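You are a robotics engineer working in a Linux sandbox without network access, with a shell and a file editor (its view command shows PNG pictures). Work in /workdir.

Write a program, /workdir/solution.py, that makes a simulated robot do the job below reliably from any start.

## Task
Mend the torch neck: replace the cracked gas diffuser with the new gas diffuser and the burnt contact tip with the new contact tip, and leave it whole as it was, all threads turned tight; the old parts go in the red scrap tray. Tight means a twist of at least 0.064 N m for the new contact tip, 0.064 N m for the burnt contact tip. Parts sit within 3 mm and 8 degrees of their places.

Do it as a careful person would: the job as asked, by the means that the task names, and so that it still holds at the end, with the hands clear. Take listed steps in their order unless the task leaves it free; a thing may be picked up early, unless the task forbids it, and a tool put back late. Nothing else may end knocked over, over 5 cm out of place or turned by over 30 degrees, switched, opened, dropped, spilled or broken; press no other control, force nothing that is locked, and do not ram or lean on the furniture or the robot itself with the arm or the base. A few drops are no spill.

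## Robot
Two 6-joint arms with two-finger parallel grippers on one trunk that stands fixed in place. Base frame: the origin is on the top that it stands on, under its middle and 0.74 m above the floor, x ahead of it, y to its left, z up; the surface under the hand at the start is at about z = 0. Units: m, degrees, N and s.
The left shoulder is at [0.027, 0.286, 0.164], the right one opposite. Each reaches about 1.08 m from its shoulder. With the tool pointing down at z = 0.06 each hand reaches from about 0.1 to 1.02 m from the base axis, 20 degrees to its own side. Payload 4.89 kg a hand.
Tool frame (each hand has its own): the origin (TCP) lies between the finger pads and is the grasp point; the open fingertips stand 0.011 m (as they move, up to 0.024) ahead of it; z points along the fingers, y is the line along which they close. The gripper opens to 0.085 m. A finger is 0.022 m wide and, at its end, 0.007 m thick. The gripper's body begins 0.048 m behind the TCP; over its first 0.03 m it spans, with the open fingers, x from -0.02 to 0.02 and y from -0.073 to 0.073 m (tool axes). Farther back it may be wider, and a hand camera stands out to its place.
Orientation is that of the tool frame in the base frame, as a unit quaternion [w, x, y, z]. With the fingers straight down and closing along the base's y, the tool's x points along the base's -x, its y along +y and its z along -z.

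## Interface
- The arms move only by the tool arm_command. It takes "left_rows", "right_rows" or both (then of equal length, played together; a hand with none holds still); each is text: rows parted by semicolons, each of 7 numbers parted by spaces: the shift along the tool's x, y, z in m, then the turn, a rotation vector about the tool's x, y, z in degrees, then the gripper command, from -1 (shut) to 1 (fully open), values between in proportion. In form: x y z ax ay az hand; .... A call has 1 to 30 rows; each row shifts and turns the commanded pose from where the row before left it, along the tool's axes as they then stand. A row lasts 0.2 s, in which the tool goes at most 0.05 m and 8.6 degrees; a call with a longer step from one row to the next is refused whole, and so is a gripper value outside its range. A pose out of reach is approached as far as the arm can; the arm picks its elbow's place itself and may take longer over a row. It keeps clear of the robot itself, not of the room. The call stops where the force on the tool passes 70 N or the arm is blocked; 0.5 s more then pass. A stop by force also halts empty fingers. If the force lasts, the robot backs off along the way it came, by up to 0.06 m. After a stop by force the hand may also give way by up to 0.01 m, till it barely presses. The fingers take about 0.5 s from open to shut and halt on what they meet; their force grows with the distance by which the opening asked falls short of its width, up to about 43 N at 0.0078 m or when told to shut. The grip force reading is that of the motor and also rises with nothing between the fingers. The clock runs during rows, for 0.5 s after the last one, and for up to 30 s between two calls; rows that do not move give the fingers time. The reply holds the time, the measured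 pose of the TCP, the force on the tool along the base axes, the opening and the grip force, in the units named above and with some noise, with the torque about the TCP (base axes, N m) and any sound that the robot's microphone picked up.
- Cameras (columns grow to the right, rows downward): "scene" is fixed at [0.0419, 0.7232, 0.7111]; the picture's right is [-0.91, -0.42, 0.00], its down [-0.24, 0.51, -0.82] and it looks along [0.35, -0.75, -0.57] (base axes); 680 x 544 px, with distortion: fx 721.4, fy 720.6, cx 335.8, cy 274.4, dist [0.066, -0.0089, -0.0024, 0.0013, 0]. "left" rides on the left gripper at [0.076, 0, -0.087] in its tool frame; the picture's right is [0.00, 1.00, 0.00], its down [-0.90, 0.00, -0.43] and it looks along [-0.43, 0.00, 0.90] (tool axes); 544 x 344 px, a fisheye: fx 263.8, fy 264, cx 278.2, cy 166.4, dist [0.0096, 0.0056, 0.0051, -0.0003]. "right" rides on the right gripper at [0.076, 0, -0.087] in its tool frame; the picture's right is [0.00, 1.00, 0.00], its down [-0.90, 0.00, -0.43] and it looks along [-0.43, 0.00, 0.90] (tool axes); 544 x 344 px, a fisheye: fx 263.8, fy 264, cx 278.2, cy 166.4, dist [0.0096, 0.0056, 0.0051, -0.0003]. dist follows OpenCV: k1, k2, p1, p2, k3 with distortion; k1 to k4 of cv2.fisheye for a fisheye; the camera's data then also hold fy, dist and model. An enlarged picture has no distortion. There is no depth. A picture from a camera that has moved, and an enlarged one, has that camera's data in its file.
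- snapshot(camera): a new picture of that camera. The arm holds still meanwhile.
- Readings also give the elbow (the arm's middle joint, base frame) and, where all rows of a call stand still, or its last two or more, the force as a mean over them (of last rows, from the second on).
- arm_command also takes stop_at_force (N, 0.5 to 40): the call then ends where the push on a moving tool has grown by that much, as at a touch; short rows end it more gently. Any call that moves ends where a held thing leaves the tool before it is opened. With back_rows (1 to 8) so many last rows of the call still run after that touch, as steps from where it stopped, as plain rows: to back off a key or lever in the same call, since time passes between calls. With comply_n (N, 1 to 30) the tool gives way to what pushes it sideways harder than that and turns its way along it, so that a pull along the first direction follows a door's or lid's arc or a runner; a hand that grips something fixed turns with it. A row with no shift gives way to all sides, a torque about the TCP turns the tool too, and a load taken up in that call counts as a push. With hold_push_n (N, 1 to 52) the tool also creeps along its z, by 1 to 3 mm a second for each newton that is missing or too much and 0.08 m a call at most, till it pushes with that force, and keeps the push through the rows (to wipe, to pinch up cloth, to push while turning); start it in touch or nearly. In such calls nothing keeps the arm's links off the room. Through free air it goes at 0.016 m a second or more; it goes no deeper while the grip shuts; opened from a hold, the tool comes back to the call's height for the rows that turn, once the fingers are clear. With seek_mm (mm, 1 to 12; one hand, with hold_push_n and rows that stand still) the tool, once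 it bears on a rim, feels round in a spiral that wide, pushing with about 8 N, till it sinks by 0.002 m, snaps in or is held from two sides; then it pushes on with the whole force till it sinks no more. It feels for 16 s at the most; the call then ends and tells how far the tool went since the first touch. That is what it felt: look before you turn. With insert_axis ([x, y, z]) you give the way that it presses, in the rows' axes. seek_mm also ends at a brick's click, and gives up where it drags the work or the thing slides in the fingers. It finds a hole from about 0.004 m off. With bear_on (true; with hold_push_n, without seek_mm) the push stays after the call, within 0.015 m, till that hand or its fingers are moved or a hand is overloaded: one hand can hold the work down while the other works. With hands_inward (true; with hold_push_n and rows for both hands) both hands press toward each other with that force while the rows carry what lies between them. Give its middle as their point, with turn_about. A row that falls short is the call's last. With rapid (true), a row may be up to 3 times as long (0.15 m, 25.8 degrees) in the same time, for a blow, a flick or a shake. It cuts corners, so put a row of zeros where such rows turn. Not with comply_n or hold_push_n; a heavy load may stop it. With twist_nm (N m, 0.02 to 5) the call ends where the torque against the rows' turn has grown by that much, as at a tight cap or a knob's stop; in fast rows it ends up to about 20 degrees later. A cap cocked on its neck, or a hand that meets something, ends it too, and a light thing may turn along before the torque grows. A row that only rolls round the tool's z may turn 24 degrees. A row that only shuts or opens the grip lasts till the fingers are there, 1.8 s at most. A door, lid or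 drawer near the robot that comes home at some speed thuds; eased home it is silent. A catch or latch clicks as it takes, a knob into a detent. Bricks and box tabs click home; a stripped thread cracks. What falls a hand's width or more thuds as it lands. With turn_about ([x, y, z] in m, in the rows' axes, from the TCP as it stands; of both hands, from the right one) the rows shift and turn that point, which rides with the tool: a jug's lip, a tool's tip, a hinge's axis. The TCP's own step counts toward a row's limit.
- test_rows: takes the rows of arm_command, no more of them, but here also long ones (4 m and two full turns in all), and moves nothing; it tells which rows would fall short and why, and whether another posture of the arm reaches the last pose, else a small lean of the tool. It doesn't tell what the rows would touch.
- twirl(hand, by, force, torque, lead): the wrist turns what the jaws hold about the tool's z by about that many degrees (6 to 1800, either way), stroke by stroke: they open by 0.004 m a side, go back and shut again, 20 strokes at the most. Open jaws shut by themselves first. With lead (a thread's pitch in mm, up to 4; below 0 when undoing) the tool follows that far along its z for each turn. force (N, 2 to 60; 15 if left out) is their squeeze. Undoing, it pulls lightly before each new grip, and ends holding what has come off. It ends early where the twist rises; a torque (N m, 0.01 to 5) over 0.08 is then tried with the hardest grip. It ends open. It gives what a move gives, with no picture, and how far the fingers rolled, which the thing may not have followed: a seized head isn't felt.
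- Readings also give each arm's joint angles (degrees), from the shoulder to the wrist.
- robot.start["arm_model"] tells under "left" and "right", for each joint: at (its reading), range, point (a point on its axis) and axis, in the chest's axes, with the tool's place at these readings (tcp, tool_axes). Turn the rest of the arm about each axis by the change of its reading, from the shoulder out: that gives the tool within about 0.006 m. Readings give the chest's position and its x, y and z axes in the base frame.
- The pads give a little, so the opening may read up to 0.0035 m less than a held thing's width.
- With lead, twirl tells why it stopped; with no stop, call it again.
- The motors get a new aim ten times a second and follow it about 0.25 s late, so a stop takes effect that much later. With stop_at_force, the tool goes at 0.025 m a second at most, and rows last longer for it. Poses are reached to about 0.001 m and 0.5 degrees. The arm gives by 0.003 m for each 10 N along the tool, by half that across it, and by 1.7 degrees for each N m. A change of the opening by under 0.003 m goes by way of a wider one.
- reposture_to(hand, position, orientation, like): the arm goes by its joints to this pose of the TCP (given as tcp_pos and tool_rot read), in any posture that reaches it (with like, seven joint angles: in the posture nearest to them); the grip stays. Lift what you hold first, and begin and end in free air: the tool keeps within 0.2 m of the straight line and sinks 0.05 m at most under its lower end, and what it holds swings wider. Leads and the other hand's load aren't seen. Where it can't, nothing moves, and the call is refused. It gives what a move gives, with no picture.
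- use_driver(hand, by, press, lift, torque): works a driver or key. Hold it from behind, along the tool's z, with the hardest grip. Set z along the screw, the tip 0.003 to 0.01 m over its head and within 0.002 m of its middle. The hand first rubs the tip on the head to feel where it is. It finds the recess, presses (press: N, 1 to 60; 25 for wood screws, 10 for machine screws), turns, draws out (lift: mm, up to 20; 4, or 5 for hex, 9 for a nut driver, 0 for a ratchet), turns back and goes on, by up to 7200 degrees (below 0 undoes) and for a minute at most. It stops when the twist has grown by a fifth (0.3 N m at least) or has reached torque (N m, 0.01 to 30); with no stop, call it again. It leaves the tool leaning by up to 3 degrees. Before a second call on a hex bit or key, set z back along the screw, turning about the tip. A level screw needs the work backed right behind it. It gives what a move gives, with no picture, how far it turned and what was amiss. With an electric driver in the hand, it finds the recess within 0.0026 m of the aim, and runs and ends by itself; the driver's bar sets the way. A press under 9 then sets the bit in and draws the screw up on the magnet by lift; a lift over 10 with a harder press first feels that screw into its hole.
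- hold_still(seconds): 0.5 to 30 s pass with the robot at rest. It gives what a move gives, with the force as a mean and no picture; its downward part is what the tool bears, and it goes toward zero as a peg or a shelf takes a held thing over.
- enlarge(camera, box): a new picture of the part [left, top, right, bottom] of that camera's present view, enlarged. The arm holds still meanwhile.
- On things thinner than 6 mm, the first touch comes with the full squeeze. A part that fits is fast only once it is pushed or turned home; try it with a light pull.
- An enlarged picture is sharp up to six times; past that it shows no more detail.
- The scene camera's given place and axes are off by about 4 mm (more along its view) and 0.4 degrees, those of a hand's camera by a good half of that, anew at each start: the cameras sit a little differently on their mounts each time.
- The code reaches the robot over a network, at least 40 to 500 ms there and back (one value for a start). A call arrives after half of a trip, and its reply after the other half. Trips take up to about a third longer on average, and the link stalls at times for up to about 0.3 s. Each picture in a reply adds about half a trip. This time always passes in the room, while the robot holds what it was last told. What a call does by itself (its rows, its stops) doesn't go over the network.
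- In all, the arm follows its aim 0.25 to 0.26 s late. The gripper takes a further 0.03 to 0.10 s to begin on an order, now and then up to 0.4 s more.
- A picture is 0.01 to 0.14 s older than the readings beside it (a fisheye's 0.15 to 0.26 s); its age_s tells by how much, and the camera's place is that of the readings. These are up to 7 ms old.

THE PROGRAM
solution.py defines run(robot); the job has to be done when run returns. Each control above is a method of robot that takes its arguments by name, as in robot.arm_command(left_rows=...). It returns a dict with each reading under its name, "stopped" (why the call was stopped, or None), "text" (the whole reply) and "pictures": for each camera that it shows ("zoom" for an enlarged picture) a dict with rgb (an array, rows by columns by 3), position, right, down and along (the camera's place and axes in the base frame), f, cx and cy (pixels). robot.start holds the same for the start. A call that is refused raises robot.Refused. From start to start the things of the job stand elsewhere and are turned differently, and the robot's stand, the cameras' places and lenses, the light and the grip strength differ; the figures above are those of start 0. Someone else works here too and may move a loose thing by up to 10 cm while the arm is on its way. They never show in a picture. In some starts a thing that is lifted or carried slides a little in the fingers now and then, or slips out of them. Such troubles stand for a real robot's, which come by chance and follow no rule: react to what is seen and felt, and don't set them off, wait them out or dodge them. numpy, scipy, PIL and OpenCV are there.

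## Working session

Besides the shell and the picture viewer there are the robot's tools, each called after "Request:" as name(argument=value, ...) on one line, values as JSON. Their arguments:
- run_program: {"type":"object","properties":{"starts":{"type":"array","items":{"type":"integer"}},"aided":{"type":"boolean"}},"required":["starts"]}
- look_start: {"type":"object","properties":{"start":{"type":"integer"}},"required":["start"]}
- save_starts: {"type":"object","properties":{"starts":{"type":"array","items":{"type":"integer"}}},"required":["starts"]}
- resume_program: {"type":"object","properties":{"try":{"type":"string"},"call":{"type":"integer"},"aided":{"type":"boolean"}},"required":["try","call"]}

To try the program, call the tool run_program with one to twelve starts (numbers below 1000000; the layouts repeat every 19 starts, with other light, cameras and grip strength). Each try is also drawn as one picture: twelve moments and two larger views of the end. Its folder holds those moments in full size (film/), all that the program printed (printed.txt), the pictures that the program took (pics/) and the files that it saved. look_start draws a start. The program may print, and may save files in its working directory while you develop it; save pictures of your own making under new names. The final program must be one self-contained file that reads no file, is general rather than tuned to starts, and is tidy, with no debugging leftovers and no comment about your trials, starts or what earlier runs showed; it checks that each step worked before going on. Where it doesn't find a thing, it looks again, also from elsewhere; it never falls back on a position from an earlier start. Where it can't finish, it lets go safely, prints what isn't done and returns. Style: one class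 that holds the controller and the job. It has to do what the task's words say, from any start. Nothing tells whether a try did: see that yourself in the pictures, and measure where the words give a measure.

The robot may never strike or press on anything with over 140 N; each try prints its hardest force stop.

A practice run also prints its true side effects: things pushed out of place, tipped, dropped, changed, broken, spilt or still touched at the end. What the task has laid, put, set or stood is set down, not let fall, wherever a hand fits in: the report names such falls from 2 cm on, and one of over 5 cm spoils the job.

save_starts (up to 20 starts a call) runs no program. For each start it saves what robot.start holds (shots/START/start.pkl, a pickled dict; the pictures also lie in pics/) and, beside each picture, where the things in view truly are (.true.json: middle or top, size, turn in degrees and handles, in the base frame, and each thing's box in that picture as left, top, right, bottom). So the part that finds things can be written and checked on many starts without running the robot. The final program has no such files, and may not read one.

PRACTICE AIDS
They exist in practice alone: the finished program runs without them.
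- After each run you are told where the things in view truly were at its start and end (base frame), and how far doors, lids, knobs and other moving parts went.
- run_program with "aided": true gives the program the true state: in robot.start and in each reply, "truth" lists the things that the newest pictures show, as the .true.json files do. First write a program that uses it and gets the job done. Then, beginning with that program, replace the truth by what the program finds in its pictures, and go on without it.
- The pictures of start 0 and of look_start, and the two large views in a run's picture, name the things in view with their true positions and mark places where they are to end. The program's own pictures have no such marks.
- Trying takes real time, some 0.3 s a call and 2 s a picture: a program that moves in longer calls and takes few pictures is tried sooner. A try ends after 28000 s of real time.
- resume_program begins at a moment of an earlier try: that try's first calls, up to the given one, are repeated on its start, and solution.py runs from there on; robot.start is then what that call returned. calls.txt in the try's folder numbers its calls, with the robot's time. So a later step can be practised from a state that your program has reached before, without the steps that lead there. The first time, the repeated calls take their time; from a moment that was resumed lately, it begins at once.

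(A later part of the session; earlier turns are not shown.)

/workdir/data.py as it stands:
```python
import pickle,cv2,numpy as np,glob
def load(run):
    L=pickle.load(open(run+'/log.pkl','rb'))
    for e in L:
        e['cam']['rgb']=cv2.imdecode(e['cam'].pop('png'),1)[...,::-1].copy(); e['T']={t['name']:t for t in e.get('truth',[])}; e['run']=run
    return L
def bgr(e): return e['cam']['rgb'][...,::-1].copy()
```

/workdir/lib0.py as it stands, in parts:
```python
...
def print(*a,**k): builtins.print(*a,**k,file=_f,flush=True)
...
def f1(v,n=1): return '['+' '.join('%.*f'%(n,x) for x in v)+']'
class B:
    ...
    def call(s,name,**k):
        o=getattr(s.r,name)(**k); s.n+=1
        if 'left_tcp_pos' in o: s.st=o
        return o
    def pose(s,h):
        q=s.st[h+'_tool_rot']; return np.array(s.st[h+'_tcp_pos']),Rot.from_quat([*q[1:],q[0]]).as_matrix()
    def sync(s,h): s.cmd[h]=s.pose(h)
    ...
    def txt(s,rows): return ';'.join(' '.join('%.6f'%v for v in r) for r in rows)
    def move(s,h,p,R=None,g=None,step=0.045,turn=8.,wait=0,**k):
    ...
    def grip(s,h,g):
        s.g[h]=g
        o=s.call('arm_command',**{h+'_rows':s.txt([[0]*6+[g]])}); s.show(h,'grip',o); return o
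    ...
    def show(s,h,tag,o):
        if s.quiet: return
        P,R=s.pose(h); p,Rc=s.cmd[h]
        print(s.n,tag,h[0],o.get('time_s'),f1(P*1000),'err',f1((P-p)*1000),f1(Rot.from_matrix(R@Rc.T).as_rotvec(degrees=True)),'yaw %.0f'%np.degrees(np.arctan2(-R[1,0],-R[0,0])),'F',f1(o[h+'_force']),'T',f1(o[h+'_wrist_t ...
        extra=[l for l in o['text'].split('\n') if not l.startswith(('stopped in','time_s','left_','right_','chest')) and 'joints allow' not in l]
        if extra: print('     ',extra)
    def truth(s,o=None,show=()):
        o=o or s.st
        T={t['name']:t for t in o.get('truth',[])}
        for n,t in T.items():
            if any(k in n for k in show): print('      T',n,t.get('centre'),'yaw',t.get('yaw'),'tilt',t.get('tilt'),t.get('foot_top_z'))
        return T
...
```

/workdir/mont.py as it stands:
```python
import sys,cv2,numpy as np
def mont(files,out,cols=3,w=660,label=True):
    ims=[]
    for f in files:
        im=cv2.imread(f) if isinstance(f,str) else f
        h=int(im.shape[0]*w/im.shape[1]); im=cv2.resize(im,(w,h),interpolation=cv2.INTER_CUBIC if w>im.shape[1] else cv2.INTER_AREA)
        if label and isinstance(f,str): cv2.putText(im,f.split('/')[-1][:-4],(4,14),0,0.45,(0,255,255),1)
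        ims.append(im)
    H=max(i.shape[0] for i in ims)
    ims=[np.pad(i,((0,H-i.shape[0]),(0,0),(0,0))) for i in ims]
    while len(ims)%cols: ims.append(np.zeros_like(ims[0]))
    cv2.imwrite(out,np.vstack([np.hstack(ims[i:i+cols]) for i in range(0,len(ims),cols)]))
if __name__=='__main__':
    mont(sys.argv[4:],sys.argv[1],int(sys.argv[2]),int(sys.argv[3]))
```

```bash
cd /workdir; R=$(ls -d runs/* | tail -1); cat $R/out.txt; python3 mont.py pics/a.png 2 544 $(ls $R/pics/*.png | tail -4)
```

```text
70 [-90.7, -13.3, 0.0, 78.3, 64.7, 89.9, -20.8] [0.0705, 0.3235, 0.5782] None
R tip10 ['row 1:  other arm  0.038 ', 'row 1:  other arm  0.038 ', 'row 1:  other arm  0.039 ']
R dif14 ['ok', 'ok', 'ok']
R tip11 ['row 1:  other arm  0.078 ', 'row 1:  other arm  0.078 ', 'row 1:  other arm  0.077 ']
R tip14 ['row 1:  other arm  0.109 ', 'row 1:  other arm  0.109 ', 'row 1:  other arm  0.107 ']
R d18 ['row 1:  other arm  0.08 m', 'row 1:  other arm  0.08 m', 'row 1:  other arm  0.079 ']
R x ['row 1:  other arm  0.099 ', 'row 1:  other arm  0.099 ', 'row 1:  other arm  0.097 ']
R y ['row 1:  other arm  0.179 ', 'row 1:  other arm  0.179 ', 'row 1:  other arm  0.178 ']
100 [-121.0, -13.7, 0.0, 78.8, 65.0, 89.7, -21.0] [0.1203, 0.3382, 0.5786] None
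R tip10 ['ok', 'ok', 'row 2:  other arm  0.116 ']
R dif14 ['ok', 'ok', 'ok']
R tip11 ['row 1:  other arm  0.015 ', 'row 1:  other arm  0.015 ', 'row 1:  other arm  0.015 ']
R tip14 ['row 1:  other arm  0.039 ', 'row 1:  other arm  0.039 ', 'row 1:  other arm  0.041 ']
R d18 ['row 1:  other arm  0.017 ', 'row 1:  other arm  0.017 ', 'row 1:  other arm  0.018 ']
R x ['row 1:  other arm  0.031 ', 'row 1:  other arm  0.031 ', 'row 1:  other arm  0.032 ']
R y ['row 1:  other arm  0.109 ', 'row 1:  other arm  0.109 ', 'row 1:  other arm  0.11 m']
140 [-160.8, -13.8, 0.0, 78.9, 65.2, 89.9, -20.6] [0.1576, 0.3952, 0.5781] None
R tip10 ['ok', 'ok', 'ok']
R dif14 ['ok', 'ok', 'ok']
R tip11 ['ok', 'ok', 'ok']
R tip14 ['ok', 'ok', 'ok']
R d18 ['ok', 'ok', 'ok']
R x ["row 3:  robot's body  0.011 ", "row 3:  robot's body  0.015 ", 'ok']
R y ['row 1:  other arm  0.065 ', 'row 1:  other arm  0.065 ', 'row 1:  other arm  0.067 ']
```

View /workdir/pics/a.png

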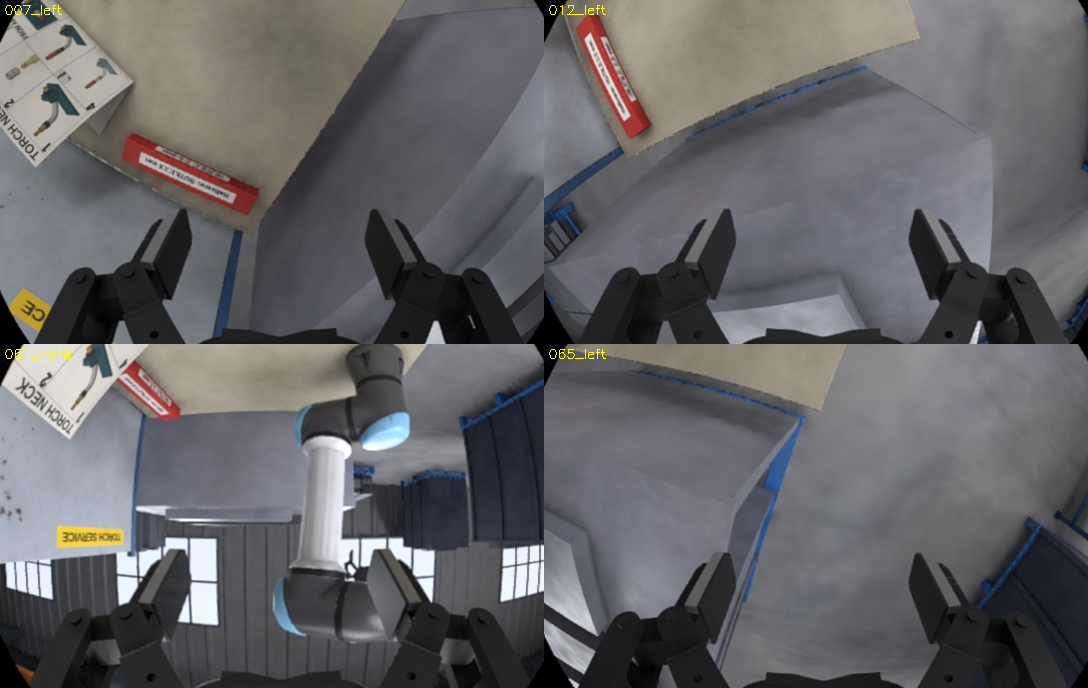

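```bash
cd /workdir; grep -n twirl runs/011_start101/calls.txt; python3 - <<'E'
from data import *
for e in load('runs/011_start101'):
    print(e['tag'],e['T'].get('new gas diffuser',{}).get('centre'),e['pose'][0],end=' | ') if 'new gas' in e['tag'] or e['tag']=='stem' else None
E
cat > e9.py <<'E'
def G(w): return w/0.0425-1
def run(robot):
    b=B(robot); h='right'; b.show(h,'start',robot.start); b.truth(robot.start,['new con'])
    b.grip(h,-1)
    for i in range(14):
        o=b.call('arm_command',right_rows='0 0 0 0 0 0.5 -1;'+';'.join(['0 0 0 0 0 0 -1']*8)); b.show(h,'roll',o); b.truth(o,['new con'] if i%3==0 else [])
    for i in range(6):
        o=b.call('arm_command',right_rows='0 0 0 0 0 3 -1;'+';'.join(['0 0 0 0 0 0 -1']*8)); b.show(h,'roll',o); b.truth(o,['new con'] if i%3==0 else [])
    b.grip(h,G(0.03)); b.sync(h); p=b.pose(h)[0]; b.move(h,p+[0,0,0.05]); b.quiet=True
    rng=np.random.default_rng(0)
    for mode in ('one','slow','pad','dither'):
        out=[]
        for k in range(8):
            tgt=p+[0,0,0.05]+rng.normal(0,0.003,3); b.sync(h); b.move(h,tgt); seq=[]
            for i in range(5):
                P,R=b.pose(h); e=tgt-P; seq.append(np.linalg.norm(e[:2])*1000); d=R.T@e
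                rows={'one':[[*d,0,0,0,0]],'slow':[[*d/5,0,0,0,0]]*5,'pad':[[*d*0.6,0,0,0,0]]+[[0]*7]*3,'dither':[[*(d+[0,0,-0.003]),0,0,0,0],[0,0,0,0,0,0,0]]+[[0,0,0.001,0,0,0,0]]*3}[mode]
                b.call('arm_command',right_rows=b.txt(rows))
            seq.append(np.linalg.norm((tgt-b.pose(h)[0])[:2])*1000); out.append(seq)
        print(mode,'mean',f1(np.mean(out,0),2),'best so far',f1(np.minimum.accumulate(out,1).mean(0),2))
E
cat lib0.py e9.py > solution.py
```

```text
44:44 142.4 s twirl
45:45 183.9 s twirl
128:128 358.4 s twirl
129:129 401.4 s twirl
stem [0.341, 0.187, 0.011] [ 0.2749 -0.0003  0.1901] | above new gas diffuser [0.341, 0.187, 0.011] [0.3434 0.188  0.2484] | above new gas diffuser [0.341, 0.187, 0.011] [0.3434 0.188  0.2484] | near new gas diffuser [0.377, 0.113, 0.011] [0.346  0.1773 0.0682] | held new gas diffuser [0.274, 0.0, 0.173] [ 0.2739 -0.0005  0.1909] | 
```

Request:
resume_program(try="runs/011_start101", call=129, aided=true)

```text
start 101: the program ran to its end; ended at 752 s after 215 calls; force stops 0; side effects: none; picture: runs/014_start101/film.png
truly, at the start (base frame, m): new gas diffuser middle [0.341, 0.187, 0.011], turned -33.0 degrees; new contact tip middle [0.127, -0.059, 0.019], turned 65.0 degrees; gas nozzle middle [0.275, 0.0, 0.152], turned -90.0 degrees; burnt contact tip middle [0.275, 0.0, 0.169], turned -90.0 degrees; red scrap tray top [0.236, -0.235, 0.004], turned -112.0 degrees; leaflet middle [0.552, -0.101, 0.133], turned -85.0 degrees
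truly, at the end (base frame, m): new gas diffuser middle [0.275, 0.0, 0.146], turned 47.0 degrees; new contact tip middle [0.275, 0.0, 0.169], turned 61.0 degrees; gas nozzle middle [0.15, 0.101, 0.039], turned -90.0 degrees; cracked gas diffuser middle [0.224, -0.235, 0.015], turned -90.0 degrees; burnt contact tip middle [0.255, -0.236, 0.023], turned -179.0 degrees; red scrap tray top [0.236, -0.235, 0.004], turned -112.0 degrees; leaflet middle [0.552, -0.101, 0.133], turned -85.0 degrees; red scrap tray middle [0.236, -0.235, 0.013], turned -112.0 degrees
```

```bash
cd /workdir; R=$(ls -d runs/* | tail -1); cat $R/out.txt | sed 's/err \[[^]]*\] //' | cut -c1-130
```

```text
0 start r 400.0 [275.4 0.2 183.1] [0.0 0.0 0.0] yaw 57 F [0.3 0.1 0.6] T [-0.02 0.00 -0.04] w 0.0197 0.1 the twist at the wrist ro
      ['fingers rolled: 414.0', 'strokes: 5', 'stopped: the twist at the wrist rose to the torque asked for']
      T new contact tip [0.275, 0.0, 0.169] yaw 61.0 tilt 0 [0.151, 0.188]
1 grip r 401.2 [275.4 0.2 183.2] [-0.1 -0.1 0.1] yaw 57 F [0.1 0.1 0.4] T [-0.02 0.00 0.05] w 0.0126 41.8 
2 roll r 403.8 [275.4 0.2 183.2] [-0.1 -0.1 0.1] yaw 57 F [0.3 -0.6 1.1] T [0.01 -0.01 0.26] w 0.0126 41.3 
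      T new contact tip [0.275, 0.0, 0.169] yaw 60.0 tilt 0 [0.151, 0.188]
3 roll r 406.4 [275.4 0.2 183.2] [-0.0 -0.0 -0.4] yaw 57 F [-0.4 0.5 0.7] T [-0.01 -0.02 0.33] w 0.0126 41.9 
4 roll r 409.0 [275.4 0.3 183.2] [-0.0 -0.2 -0.8] yaw 57 F [0.7 -0.1 0.3] T [0.00 0.00 0.34] w 0.0132 41.9 
5 roll r 411.6 [275.4 0.3 183.2] [-0.1 -0.2 -1.2] yaw 56 F [0.2 0.6 0.5] T [-0.01 -0.03 0.36] w 0.0132 42.1 
      T new contact tip [0.275, 0.0, 0.169] yaw 60.0 tilt 0 [0.151, 0.188]
6 roll r 414.2 [275.4 0.3 183.1] [0.0 -0.3 -1.8] yaw 56 F [0.5 -0.2 0.2] T [0.00 -0.04 0.31] w 0.0132 42.1 
7 roll r 416.9 [275.4 0.3 183.1] [-0.1 -0.3 -2.4] yaw 55 F [0.6 -0.1 0.4] T [0.00 -0.07 0.34] w 0.0132 41.7 
8 roll r 419.5 [275.4 0.3 183.1] [0.1 -0.2 -3.0] yaw 54 F [0.1 0.0 0.4] T [-0.02 -0.10 0.36] w 0.0132 41.8 
      T new contact tip [0.275, 0.0, 0.169] yaw 60.0 tilt 0 [0.151, 0.188]
9 roll r 422.1 [275.3 0.3 183.1] [0.1 -0.4 -3.3] yaw 54 F [0.2 -0.8 0.2] T [-0.02 -0.08 0.37] w 0.0132 41.7 
10 roll r 424.7 [275.5 0.2 183.1] [0.2 -0.2 -3.8] yaw 54 F [-0.1 0.4 -0.4] T [-0.10 -0.08 0.34] w 0.0132 41.9 
11 roll r 427.3 [275.5 0.3 183.1] [0.1 -0.2 -4.2] yaw 53 F [-0.7 -0.2 0.6] T [-0.04 -0.03 0.32] w 0.0132 41.8 
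      T new contact tip [0.275, 0.0, 0.169] yaw 60.0 tilt 0 [0.151, 0.188]
12 roll r 429.9 [275.5 0.3 183.1] [0.1 -0.2 -4.7] yaw 53 F [0.4 0.5 -0.2] T [0.00 -0.01 0.33] w 0.0135 41.9 
13 roll r 432.5 [275.5 0.3 183.1] [0.1 -0.2 -5.3] yaw 52 F [0.7 0.9 -0.5] T [-0.01 -0.02 0.34] w 0.0135 41.7 
14 roll r 435.1 [275.5 0.3 183.1] [0.2 -0.3 -5.8] yaw 52 F [0.6 -0.8 0.9] T [0.02 -0.04 0.32] w 0.0135 41.8 
      T new contact tip [0.275, 0.0, 0.169] yaw 60.0 tilt 0 [0.151, 0.188]
15 roll r 437.7 [275.5 0.4 183.1] [-0.1 -0.2 -6.5] yaw 51 F [0.3 0.2 -0.4] T [-0.01 0.01 0.30] w 0.0135 41.9 
16 roll r 440.3 [275.5 0.4 183.1] [-0.1 -0.2 -9.6] yaw 48 F [0.2 -0.3 0.6] T [-0.01 -0.03 0.26] w 0.0141 41.9 
      T new contact tip [0.275, 0.0, 0.169] yaw 60.0 tilt 0 [0.151, 0.188]
17 roll r 442.9 [275.6 0.4 183.1] [-0.1 -0.2 -12.5] yaw 45 F [-0.1 0.5 0.3] T [0.00 -0.01 0.26] w 0.0141 41.4 
18 roll r 445.5 [275.6 0.4 183.1] [-0.2 -0.2 -15.7] yaw 42 F [-0.1 0.4 0.2] T [0.04 0.02 0.26] w 0.0147 41.6 
19 roll r 448.1 [275.6 0.4 183.0] [-0.2 -0.2 -18.7] yaw 39 F [0.2 0.2 0.5] T [0.01 -0.01 0.20] w 0.0147 41.3 
      T new contact tip [0.275, 0.0, 0.169] yaw 60.0 tilt 0 [0.151, 0.188]
20 roll r 450.7 [275.7 0.4 183.0] [-0.1 -0.2 -21.7] yaw 36 F [-0.5 -0.2 -0.6] T [0.00 -0.01 0.15] w 0.0147 41.6 
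21 roll r 453.3 [275.7 0.4 183.0] [-0.2 -0.2 -24.6] yaw 33 F [0.2 0.1 0.3] T [-0.01 0.01 0.14] w 0.0147 41.6 
22 grip r 454.5 [275.7 0.4 183.0] [-0.2 -0.2 -25.3] yaw 32 F [-0.1 -0.2 0.6] T [0.00 0.02 0.03] w 0.0299 0.0 
23 move r 455.7 [274.8 -0.8 233.7] [0.0 -0.1 0.0] yaw 32 F [-0.5 -0.8 -0.3] T [0.03 -0.03 0.00] w 0.0299 0.0 
one mean [0.57 0.34 0.49 0.57 0.49 0.67] best so far [0.57 0.32 0.32 0.32 0.31 0.31]
slow mean [0.58 0.36 0.37 0.34 0.33 0.40] best so far [0.58 0.31 0.25 0.20 0.20 0.20]
pad mean [0.52 0.52 0.48 0.44 0.56 0.39] best so far [0.52 0.46 0.42 0.37 0.37 0.33]
dither mean [0.72 0.54 0.47 0.63 0.51 0.49] best so far [0.72 0.48 0.32 0.29 0.27 0.24]
```

```bash
cd /workdir; python3 -c "
from data import *; from mont import mont
ims=[]
for r in (101,107):
    L=load(f'runs/011_start{r}')
    ims+=[bgr(e) for e in L if e['tag']=='calib'][1::2]+[bgr(e) for e in L if e['tag'] in ('held gas nozzle','near gas nozzle','old tip')]
    print([e['tag'] for e in L if e['tag'] in ('held gas nozzle','near gas nozzle','old tip')])
mont(ims,'pics/a.png',6,330)
e=L[3]; print({k:v for k,v in e['cam'].items() if k!='rgb'},e['cam']['rgb'].shape)
"
```

```text
['held gas nozzle', 'old tip', 'near gas nozzle', 'held gas nozzle']
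['held gas nozzle', 'old tip', 'near gas nozzle', 'held gas nozzle']
{'position': array([ 0.3327, -0.0476,  0.3266]), 'right': array([-0.6412, -0.7674,  0.0015]), 'down': array([-0.6914,  0.5785,  0.4329]), 'along': array([-0.3331,  0.2765, -0.9014]), 'f': 1144.6, 'cx': 277.3, 'cy': 199.4, 'age_s': 0.166} (544, 544, 3)
```

View /workdir/pics/a.png

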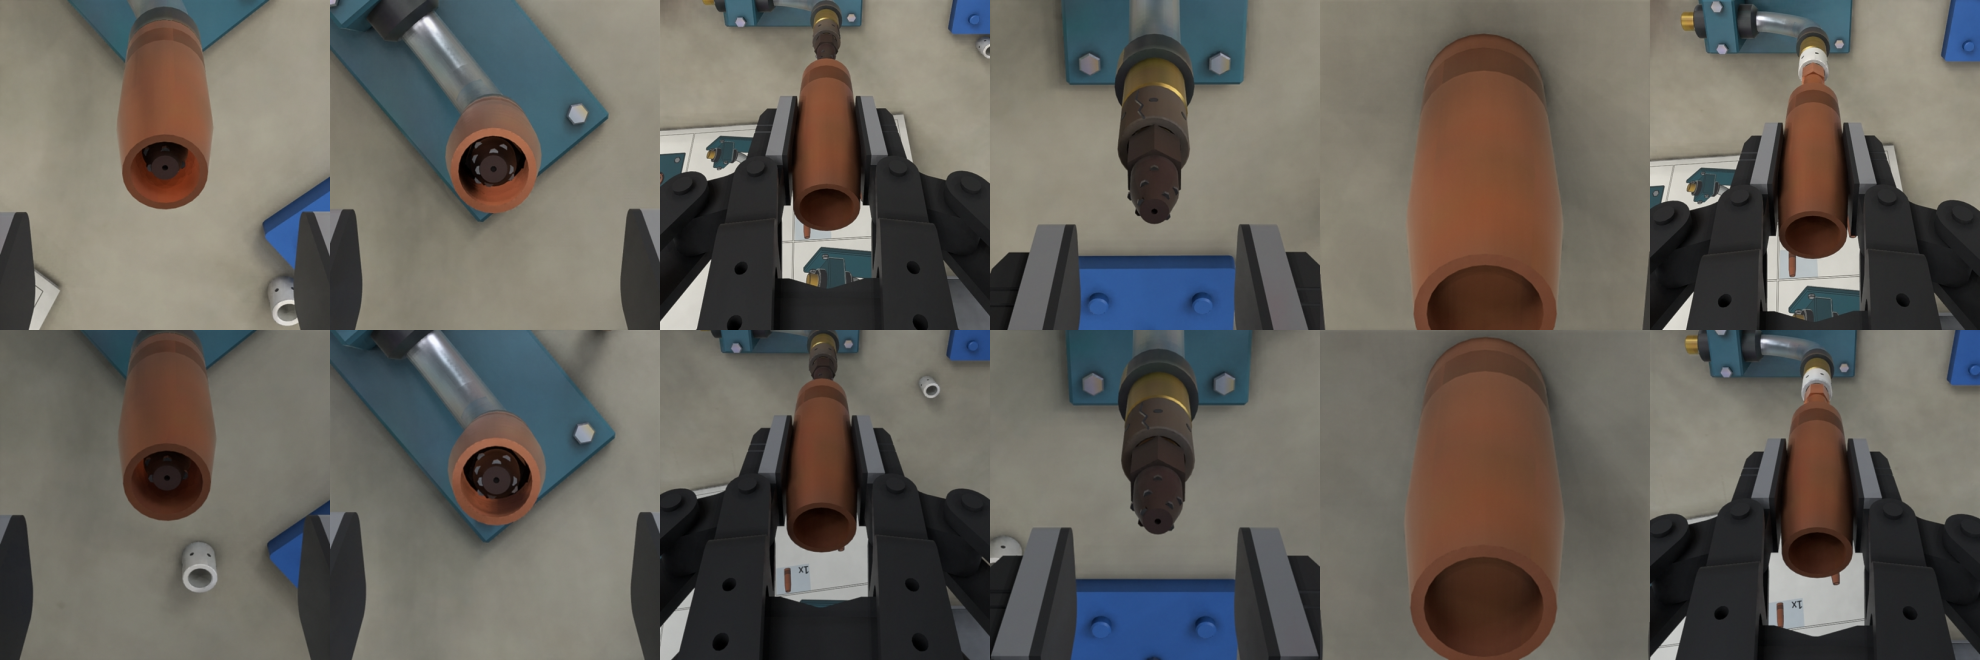

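```bash
cd /workdir; cat > vis.py <<'E'
from collections import namedtuple
from types import SimpleNamespace

import cv2
import numpy as np
from scipy.spatial.transform import Rotation

MM = 0.001
UP = np.array([0.0, 0.0, 1.0])

# A turned part in its own frame (z along its axis from its foot, mm): the outer and inner profile
# as (z, radius), the circles that show as edges, and its hexagon as (z low, z high, across flats).
Shape = namedtuple("Shape", "outer bore rings hexagon")
NOZZLE = Shape(((0, 12.5), (57, 12.5), (77, 10.2)), ((0, 10.3), (57, 10.3), (77, 8.4)),
               ((0, 12.5), (0, 10.3), (6, 12.5), (16, 12.5), (77, 10.2), (77, 8.4)), None)
DIFFUSER = Shape(((0, 8.8), (0.6, 9.3), (21.4, 9.3), (22, 8.8)), ((0, 6.7), (22, 6.7)),
                 ((0.6, 9.3), (0, 6.7), (21.4, 9.3), (22, 6.7)), None)
TIP = Shape(((0, 4), (6, 4), (6, 5.8), (27, 5.8), (37, 3)), ((0, 0), (37, 0)),
            ((0, 4), (18, 5.8), (37, 3)), (6, 18, 13))


def unit(v):
    v = np.asarray(v, float)
    return v / np.maximum(np.linalg.norm(v, axis=-1, keepdims=True), 1e-12)


def turn(vector):
    """The rotation matrix of a rotation vector in degrees."""
    return cv2.Rodrigues(np.radians(np.asarray(vector, float)))[0]


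def turn_of(matrix):
    """The rotation vector, in degrees, of a rotation matrix."""
    return Rotation.from_matrix(matrix).as_rotvec(degrees=True)


def length_of(shape):
    return shape.outer[-1][0] * MM


def make_view(picture, mount):
    """A picture with its camera; mount is the camera's true shift (m) and turn (degrees)."""
    axes = np.column_stack([picture[k] for k in ("right", "down", "along")])
    view = SimpleNamespace(
        given=(np.array(picture["position"], float), Rotation.from_matrix(axes).as_matrix()),
        rgb=np.asarray(picture["rgb"], np.float32),
        focal=np.array([picture["f"], picture.get("fy", picture["f"])], float),
        middle=np.array([picture["cx"], picture["cy"]], float),
        fisheye=np.asarray(picture["dist"], float) if picture.get("model") == "fisheye" else None)
    view.smooth = cv2.GaussianBlur(view.rgb, (0, 0), 1.0)
    remount(view, mount)
    return view


def remount(view, mount):
    position, axes = view.given
    view.eye, view.axes = position + axes @ mount[:3], axes @ turn(mount[3:])


def project(view, points):
    """Pixel coordinates of points in the base frame."""
    local = (np.asarray(points, float) - view.eye) @ view.axes
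    if view.fisheye is None:
        return local[..., :2] / np.maximum(local[..., 2:], 1e-6) * view.focal + view.middle
    angle = np.arctan2(np.linalg.norm(local[..., :2], axis=-1), local[..., 2])
    bent = angle * np.polyval([*view.fisheye[::-1], 1.0], angle ** 2)
    return unit(local[..., :2]) * bent[..., None] * view.focal + view.middle


def back_project(view, pixels, point, normal=UP):
    """Where the rays of pixels meet the plane through point with that normal."""
    flat = (np.asarray(pixels, float) - view.middle) / view.focal
    if view.fisheye is not None:
        angle = bent = np.linalg.norm(flat, axis=-1, keepdims=True)
        for _ in range(5):
            angle = bent / np.polyval([*view.fisheye[::-1], 1.0], angle ** 2)
        flat = unit(flat) * np.tan(np.minimum(angle, 1.5))
    rays = np.concatenate([flat, np.ones_like(flat[..., :1])], -1) @ view.axes.T
    return view.eye + rays * ((np.asarray(point) - view.eye) @ normal / (rays @ normal))[..., None]


def sample(image, pixels):
    """Colours at pixel coordinates (rows by columns by 2)."""
    return cv2.remap(image, np.asarray(pixels, np.float32), None, cv2.INTER_LINEAR,
                     borderMode=cv2.BORDER_REPLICATE)


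def in_picture(view, pixels, margin=2):
    size = np.array(view.rgb.shape[1::-1])
    return np.all((pixels >= margin) & (pixels < size - 1 - margin), axis=-1)


def inside(shape, points):
    """Which points (the part's frame, mm) lie within its material."""
    z, radius = points[..., 2], np.linalg.norm(points[..., :2], axis=-1)
    outer = np.interp(z, *np.transpose(shape.outer))
    if shape.hexagon:
        low, high, flats = shape.hexagon
        bearing = np.arctan2(points[..., 1], points[..., 0]) % (np.pi / 3) - np.pi / 6
        outer = np.where((z > low + 0.1) & (z < high - 0.1), flats / 2 / np.cos(bearing), outer)
    bore = np.interp(z, *np.transpose(shape.bore))
    return ((z > shape.outer[0][0] + 0.1) & (z < shape.outer[-1][0] - 0.1) & (radius < outer - 0.1)
            & ((radius > bore + 0.1) | (bore == 0)))


def outline(shape, eye, step=1.0):
    """Points and tangents (the part's frame, m) of the edges that show from eye."""
    eye = eye / MM
    points, tangents = [], []

    def line(a, b):
        count = max(1, int(np.linalg.norm(b - a) / step))
        points.append(a + (np.arange(count)[:, None] + 0.5) / count * (b - a))
        tangents.append(np.tile(unit(b - a), (count, 1)))

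    def rim(z, radius, angle):
        return np.stack([radius * np.cos(angle), radius * np.sin(angle), z + 0 * angle], -1)

    for z, radius in shape.rings:
        angles = np.linspace(0, 2 * np.pi, max(8, int(2 * np.pi * radius / step)), endpoint=False)
        points.append(rim(z, radius, angles))
        tangents.append(rim(0, 1, angles + np.pi / 2))
    for (z0, r0), (z1, r1) in zip(shape.outer, shape.outer[1:]):
        if z1 - z0 > 2:
            cosine = (r0 + (r1 - r0) / (z1 - z0) * (eye[2] - z0)) / max(np.hypot(*eye[:2]), 1e-6)
            for side in (-1, 1) if abs(cosine) < 1 else ():
                angle = np.arctan2(eye[1], eye[0]) + side * np.arccos(cosine)
                line(rim(z0, r0, angle), rim(z1, r1, angle))
    if shape.hexagon:
        low, high, flats = shape.hexagon
        lower, upper = (rim(z, flats / np.sqrt(3), np.arange(7) * np.pi / 3) for z in (low, high))
        for k in range(6):
            line(lower[k], lower[k + 1])
            line(upper[k], upper[k + 1])
            line(lower[k], upper[k])
    points, tangents = np.concatenate(points), np.concatenate(tangents)
    sight = points[:, None] + unit(eye - points)[:, None] * np.geomspace(0.3, 80, 26)[:, None]
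    seen = ~inside(shape, sight).any(1)
    return points[seen] * MM, tangents[seen]


def drawn_edges(view, shape, foot, axes, step=1.0, hidden=None):
    """A part's visible edge points: in its own frame, in pixels, and their normals in the picture."""
    points, tangents = outline(shape, (view.eye - foot) @ axes, step)
    world = points @ axes.T + foot
    if hidden is not None:
        keep = ~hidden(world, view.eye)
        points, tangents, world = points[keep], tangents[keep], world[keep]
    pixels = project(view, world)
    along = unit(project(view, world + 1e-4 * tangents @ axes.T) - pixels)
    return points, pixels, along[:, ::-1] * [1, -1]


def nearest_edges(view, pixels, normals, reach):
    """For each point, the offset along its normal to the likeliest edge, and that edge's weight."""
    half = int(reach) + 3
    steps = np.arange(-half, half + 1.0)
    track = pixels[:, None] + normals[:, None] * steps[:, None]
    sideways = 1.5 * normals[:, None, ::-1] * [1, -1]
    left, centre, right = (sample(view.smooth, track + k * sideways) for k in (-1, 0, 1))
    colours = (left + centre + right) / 3
    slope = np.linalg.norm(np.gradient(colours, axis=1), axis=2)
    across = np.linalg.norm(left - right, axis=2) / 3
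    peaks = np.zeros_like(slope)
    peaks[:, 1:-1] = slope[:, 1:-1] * ((slope[:, 1:-1] >= slope[:, :-2]) & (slope[:, 1:-1] > slope[:, 2:]))
    peaks *= slope > 1.5 * across
    strength = np.maximum(peaks - 0.8, 0)
    strength /= strength + 3.0
    best = np.clip(np.argmax(strength * np.exp(-(steps / reach) ** 2), 1), 1, len(steps) - 2)
    rows = np.arange(len(best))
    a, b, c = (slope[rows, best + k] for k in (-1, 0, 1))
    offsets = steps[best] + np.clip(0.5 * (c - a) / np.maximum(2 * b - a - c, 1e-6), -0.5, 0.5)
    return offsets, strength[rows, best] * in_picture(view, pixels)


def fit(views, shape, foot, axes, freedom, frame=np.eye(3), mount=None, hidden=None, reach=1.5):
    """Pull a part's model onto the edges in some views.

    freedom: how far it may shift (mm) and turn (degrees) along the axes of frame. With mount, the
    camera's place on the hand is estimated too. reach: how far off (mm) the first guess may be.
    """
    spread = np.array([*freedom, *([3, 3, 3, 0.3, 0.3, 0.3] if mount is not None else [])], float)
    half = UP * length_of(shape) / 2
    centre = foot + axes @ half

    def place(x):
        x = x * spread
        if mount is not None:
            for view in views:
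                remount(view, mount + x[6:] * [MM, MM, MM, 1, 1, 1])
        turned = turn(frame @ x[3:6]) @ axes
        return centre + frame @ x[:3] * MM - turned @ half, turned

    def misfit(x):
        origin, turned = place(x)
        return np.concatenate([((project(v, p @ turned.T + origin) - e) * n).sum(1) / s
                               for v, p, e, n, s in matches])

    x = np.zeros(len(spread))
    for window in (*np.geomspace(reach, 0.3, 7), 0.3, 0.3):
        origin, turned = place(x)
        matches, weights = [], []
        for view in views:
            scale = view.focal[0] * MM / ((origin + turned @ half - view.eye) @ view.axes[:, 2])
            points, pixels, normals = drawn_edges(view, shape, origin, turned, 0.7, hidden)
            if len(points) < 5:
                return SimpleNamespace(foot=foot, axes=axes, centre=centre, support=0.0, each=[0.0], mount=mount)
            span = max(window * scale, 2.0)
            offsets, weight = nearest_edges(view, pixels, normals, span)
            matches.append((view, points, pixels + normals * offsets[:, None], normals, span / 2))
            weights.append(weight)
        for _ in range(2):
            error = misfit(x)
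            jacobian = np.column_stack([(misfit(x + 1e-3 * d) - error) / 1e-3 for d in np.eye(len(x))])
            weighted = jacobian.T * np.concatenate(weights) / (1 + error ** 2) ** 2
            x = x - np.linalg.solve(weighted @ jacobian + np.eye(len(x)), weighted @ error + x)
    close = np.concatenate(weights) * np.exp(-misfit(x) ** 2 / 2)
    each = [part.mean() for part in np.split(close, np.cumsum([len(w) for w in weights])[:-1])]
    origin, turned = place(x)
    return SimpleNamespace(
        foot=origin, axes=turned, centre=origin + turned @ half, support=float(np.mean(each)), each=each,
        mount=None if mount is None else mount + x[6:] * spread[6:] * [MM, MM, MM, 1, 1, 1])


def edge_maps(view, shrink):
    """For eight directions, how well each pixel of the shrunken picture lies on such an edge."""
    small = cv2.resize(view.rgb, None, fx=shrink, fy=shrink, interpolation=cv2.INTER_AREA)
    small = cv2.GaussianBlur(small, (0, 0), 0.8)
    dy, dx = np.gradient(small, axis=(0, 1))
    slopes = [np.linalg.norm(dx * np.cos(a) + dy * np.sin(a), axis=2) for a in np.arange(8) * np.pi / 8]
    maps = []
    for k in range(8):
        strength = np.maximum(slopes[k] - 1.3 * slopes[(k + 4) % 8] - 1.0, 0)
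        maps.append(cv2.GaussianBlur((strength / (strength + 6.0)).astype(np.float32), (0, 0), 0.7))
    return maps


def hunt(view, shape, guesses, reach, normal=UP, hidden=None, keep=4):
    """Slide guessed poses (foot, axes) over a picture, within a plane, by up to reach (m).

    Returns the poses that cover most edges, best first.
    """
    half = UP * length_of(shape) / 2
    depth = (guesses[0][0] + guesses[0][1] @ half - view.eye) @ view.axes[:, 2]
    shrink = min(1.0, depth / view.focal[0] / (0.45 * MM))
    span = int(reach * view.focal[0] * shrink / depth) + 1
    pad = 2 * span + 150
    maps = [np.pad(m, pad) for m in edge_maps(view, shrink)]
    limit = np.array(maps[0].shape[::-1]) - span - 1
    found = []
    for foot, axes in guesses:
        _, pixels, normals = drawn_edges(view, shape, foot, axes, 1.5, hidden)
        if len(pixels) < 5:
            continue
        cells = np.clip(np.rint((pixels + 0.5) * shrink - 0.5).astype(int) + pad, span, limit)
        bins = np.rint(np.arctan2(normals[:, 1], normals[:, 0]) / (np.pi / 8)).astype(int) % 8
        score = sum(maps[k][v - span:v + span + 1, u - span:u + span + 1] for (u, v), k in zip(cells, bins))
        _, best, _, where = cv2.minMaxLoc(score / len(cells))
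        centre = foot + axes @ half
        moved = back_project(view, project(view, centre) + (np.array(where) - span) / shrink, centre, normal)
        found.append((best, foot + moved - centre, axes))
    return [pose for _, *pose in sorted(found, key=lambda item: -item[0])[:keep]]
E
cat > dev.py <<'E'
from vis import *
from data import *
from mont import mont
np.set_printoptions(precision=2,suppress=True,linewidth=200)
Z6=np.zeros(6)
def overlay(view,shape,f,crop=True,hidden=None):
    im=view.rgb[...,::-1].astype(np.uint8).copy()
    _,px,n=drawn_edges(view,shape,f.foot,f.axes,0.7,hidden)
    s=2; im=cv2.resize(im,None,fx=s,fy=s,interpolation=cv2.INTER_CUBIC); q=(px+0.5)*s-0.5
    for u,v in q: cv2.circle(im,(int(u*16),int(v*16)),20,(0,255,0),-1,cv2.LINE_AA,4)
    if crop and len(q):
        c=(q.max(0)+q.min(0))/2; h=int((q.max(0)-q.min(0)).max()*0.6)+4
        im=cv2.getRectSubPix(im,(2*h,2*h),(float(c[0]),float(c[1])))
    return im
E
cat > t1.py <<'E'
from dev import *
import time
ims=[]
for r in (100,101,102,104,106,107):
    L=load(f'runs/011_start{r}'); c=[e for e in L if e['tag']=='calib']
    V=[make_view(e['cam'],Z6) for e in c]; x,y,_=c[0]['T']['gas nozzle']['centre']; foot=np.array([x,y,0.113])
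    t=time.time()
    f=fit(V,NOZZLE,foot,np.eye(3),[5,5,5,0.01,0.01,0.01],mount=Z6,reach=5)
    print(r,(f.foot-foot)*1000,f.mount*[1000,1000,1000,1,1,1],np.array(f.each),time.time()-t)
    if r==101: ims+=[overlay(v,NOZZLE,f) for v in V]
mont(ims,'pics/a.png',4,480)
E
python3 t1.py
```

```text
100 [-0.52 -0.75 -0.03] [-0.32 -1.12 -5.66 -0.98  0.23  0.13] [0.36 0.41 0.44 0.58] 0.5589487552642822
101 [-0.7  -0.25 -3.76] [-0.3  -5.55 -2.65 -0.94  0.23  0.01] [0.45 0.44 0.42 0.53] 0.5245950222015381
102 [-0.52  0.33 -4.58] [ 1.09 -5.44 -2.63 -0.94 -0.21 -0.08] [0.43 0.38 0.37 0.53] 0.449862003326416
104 [ 0.62 -0.63 -5.06] [ 1.46 -6.47 -7.64 -1.11  0.27 -0.26] [0.35 0.39 0.39 0.49] 0.48621439933776855
106 [ 0.68 -0.14  1.44] [ 1.   -2.49 -6.63 -0.81  0.01 -0.25] [0.4  0.33 0.41 0.52] 0.38440775871276855
107 [-0.3   0.84  0.67] [ 1.14 -0.8  -4.99 -0.99 -0.34  0.52] [0.4  0.42 0.42 0.49] 0.40639686584472656
```

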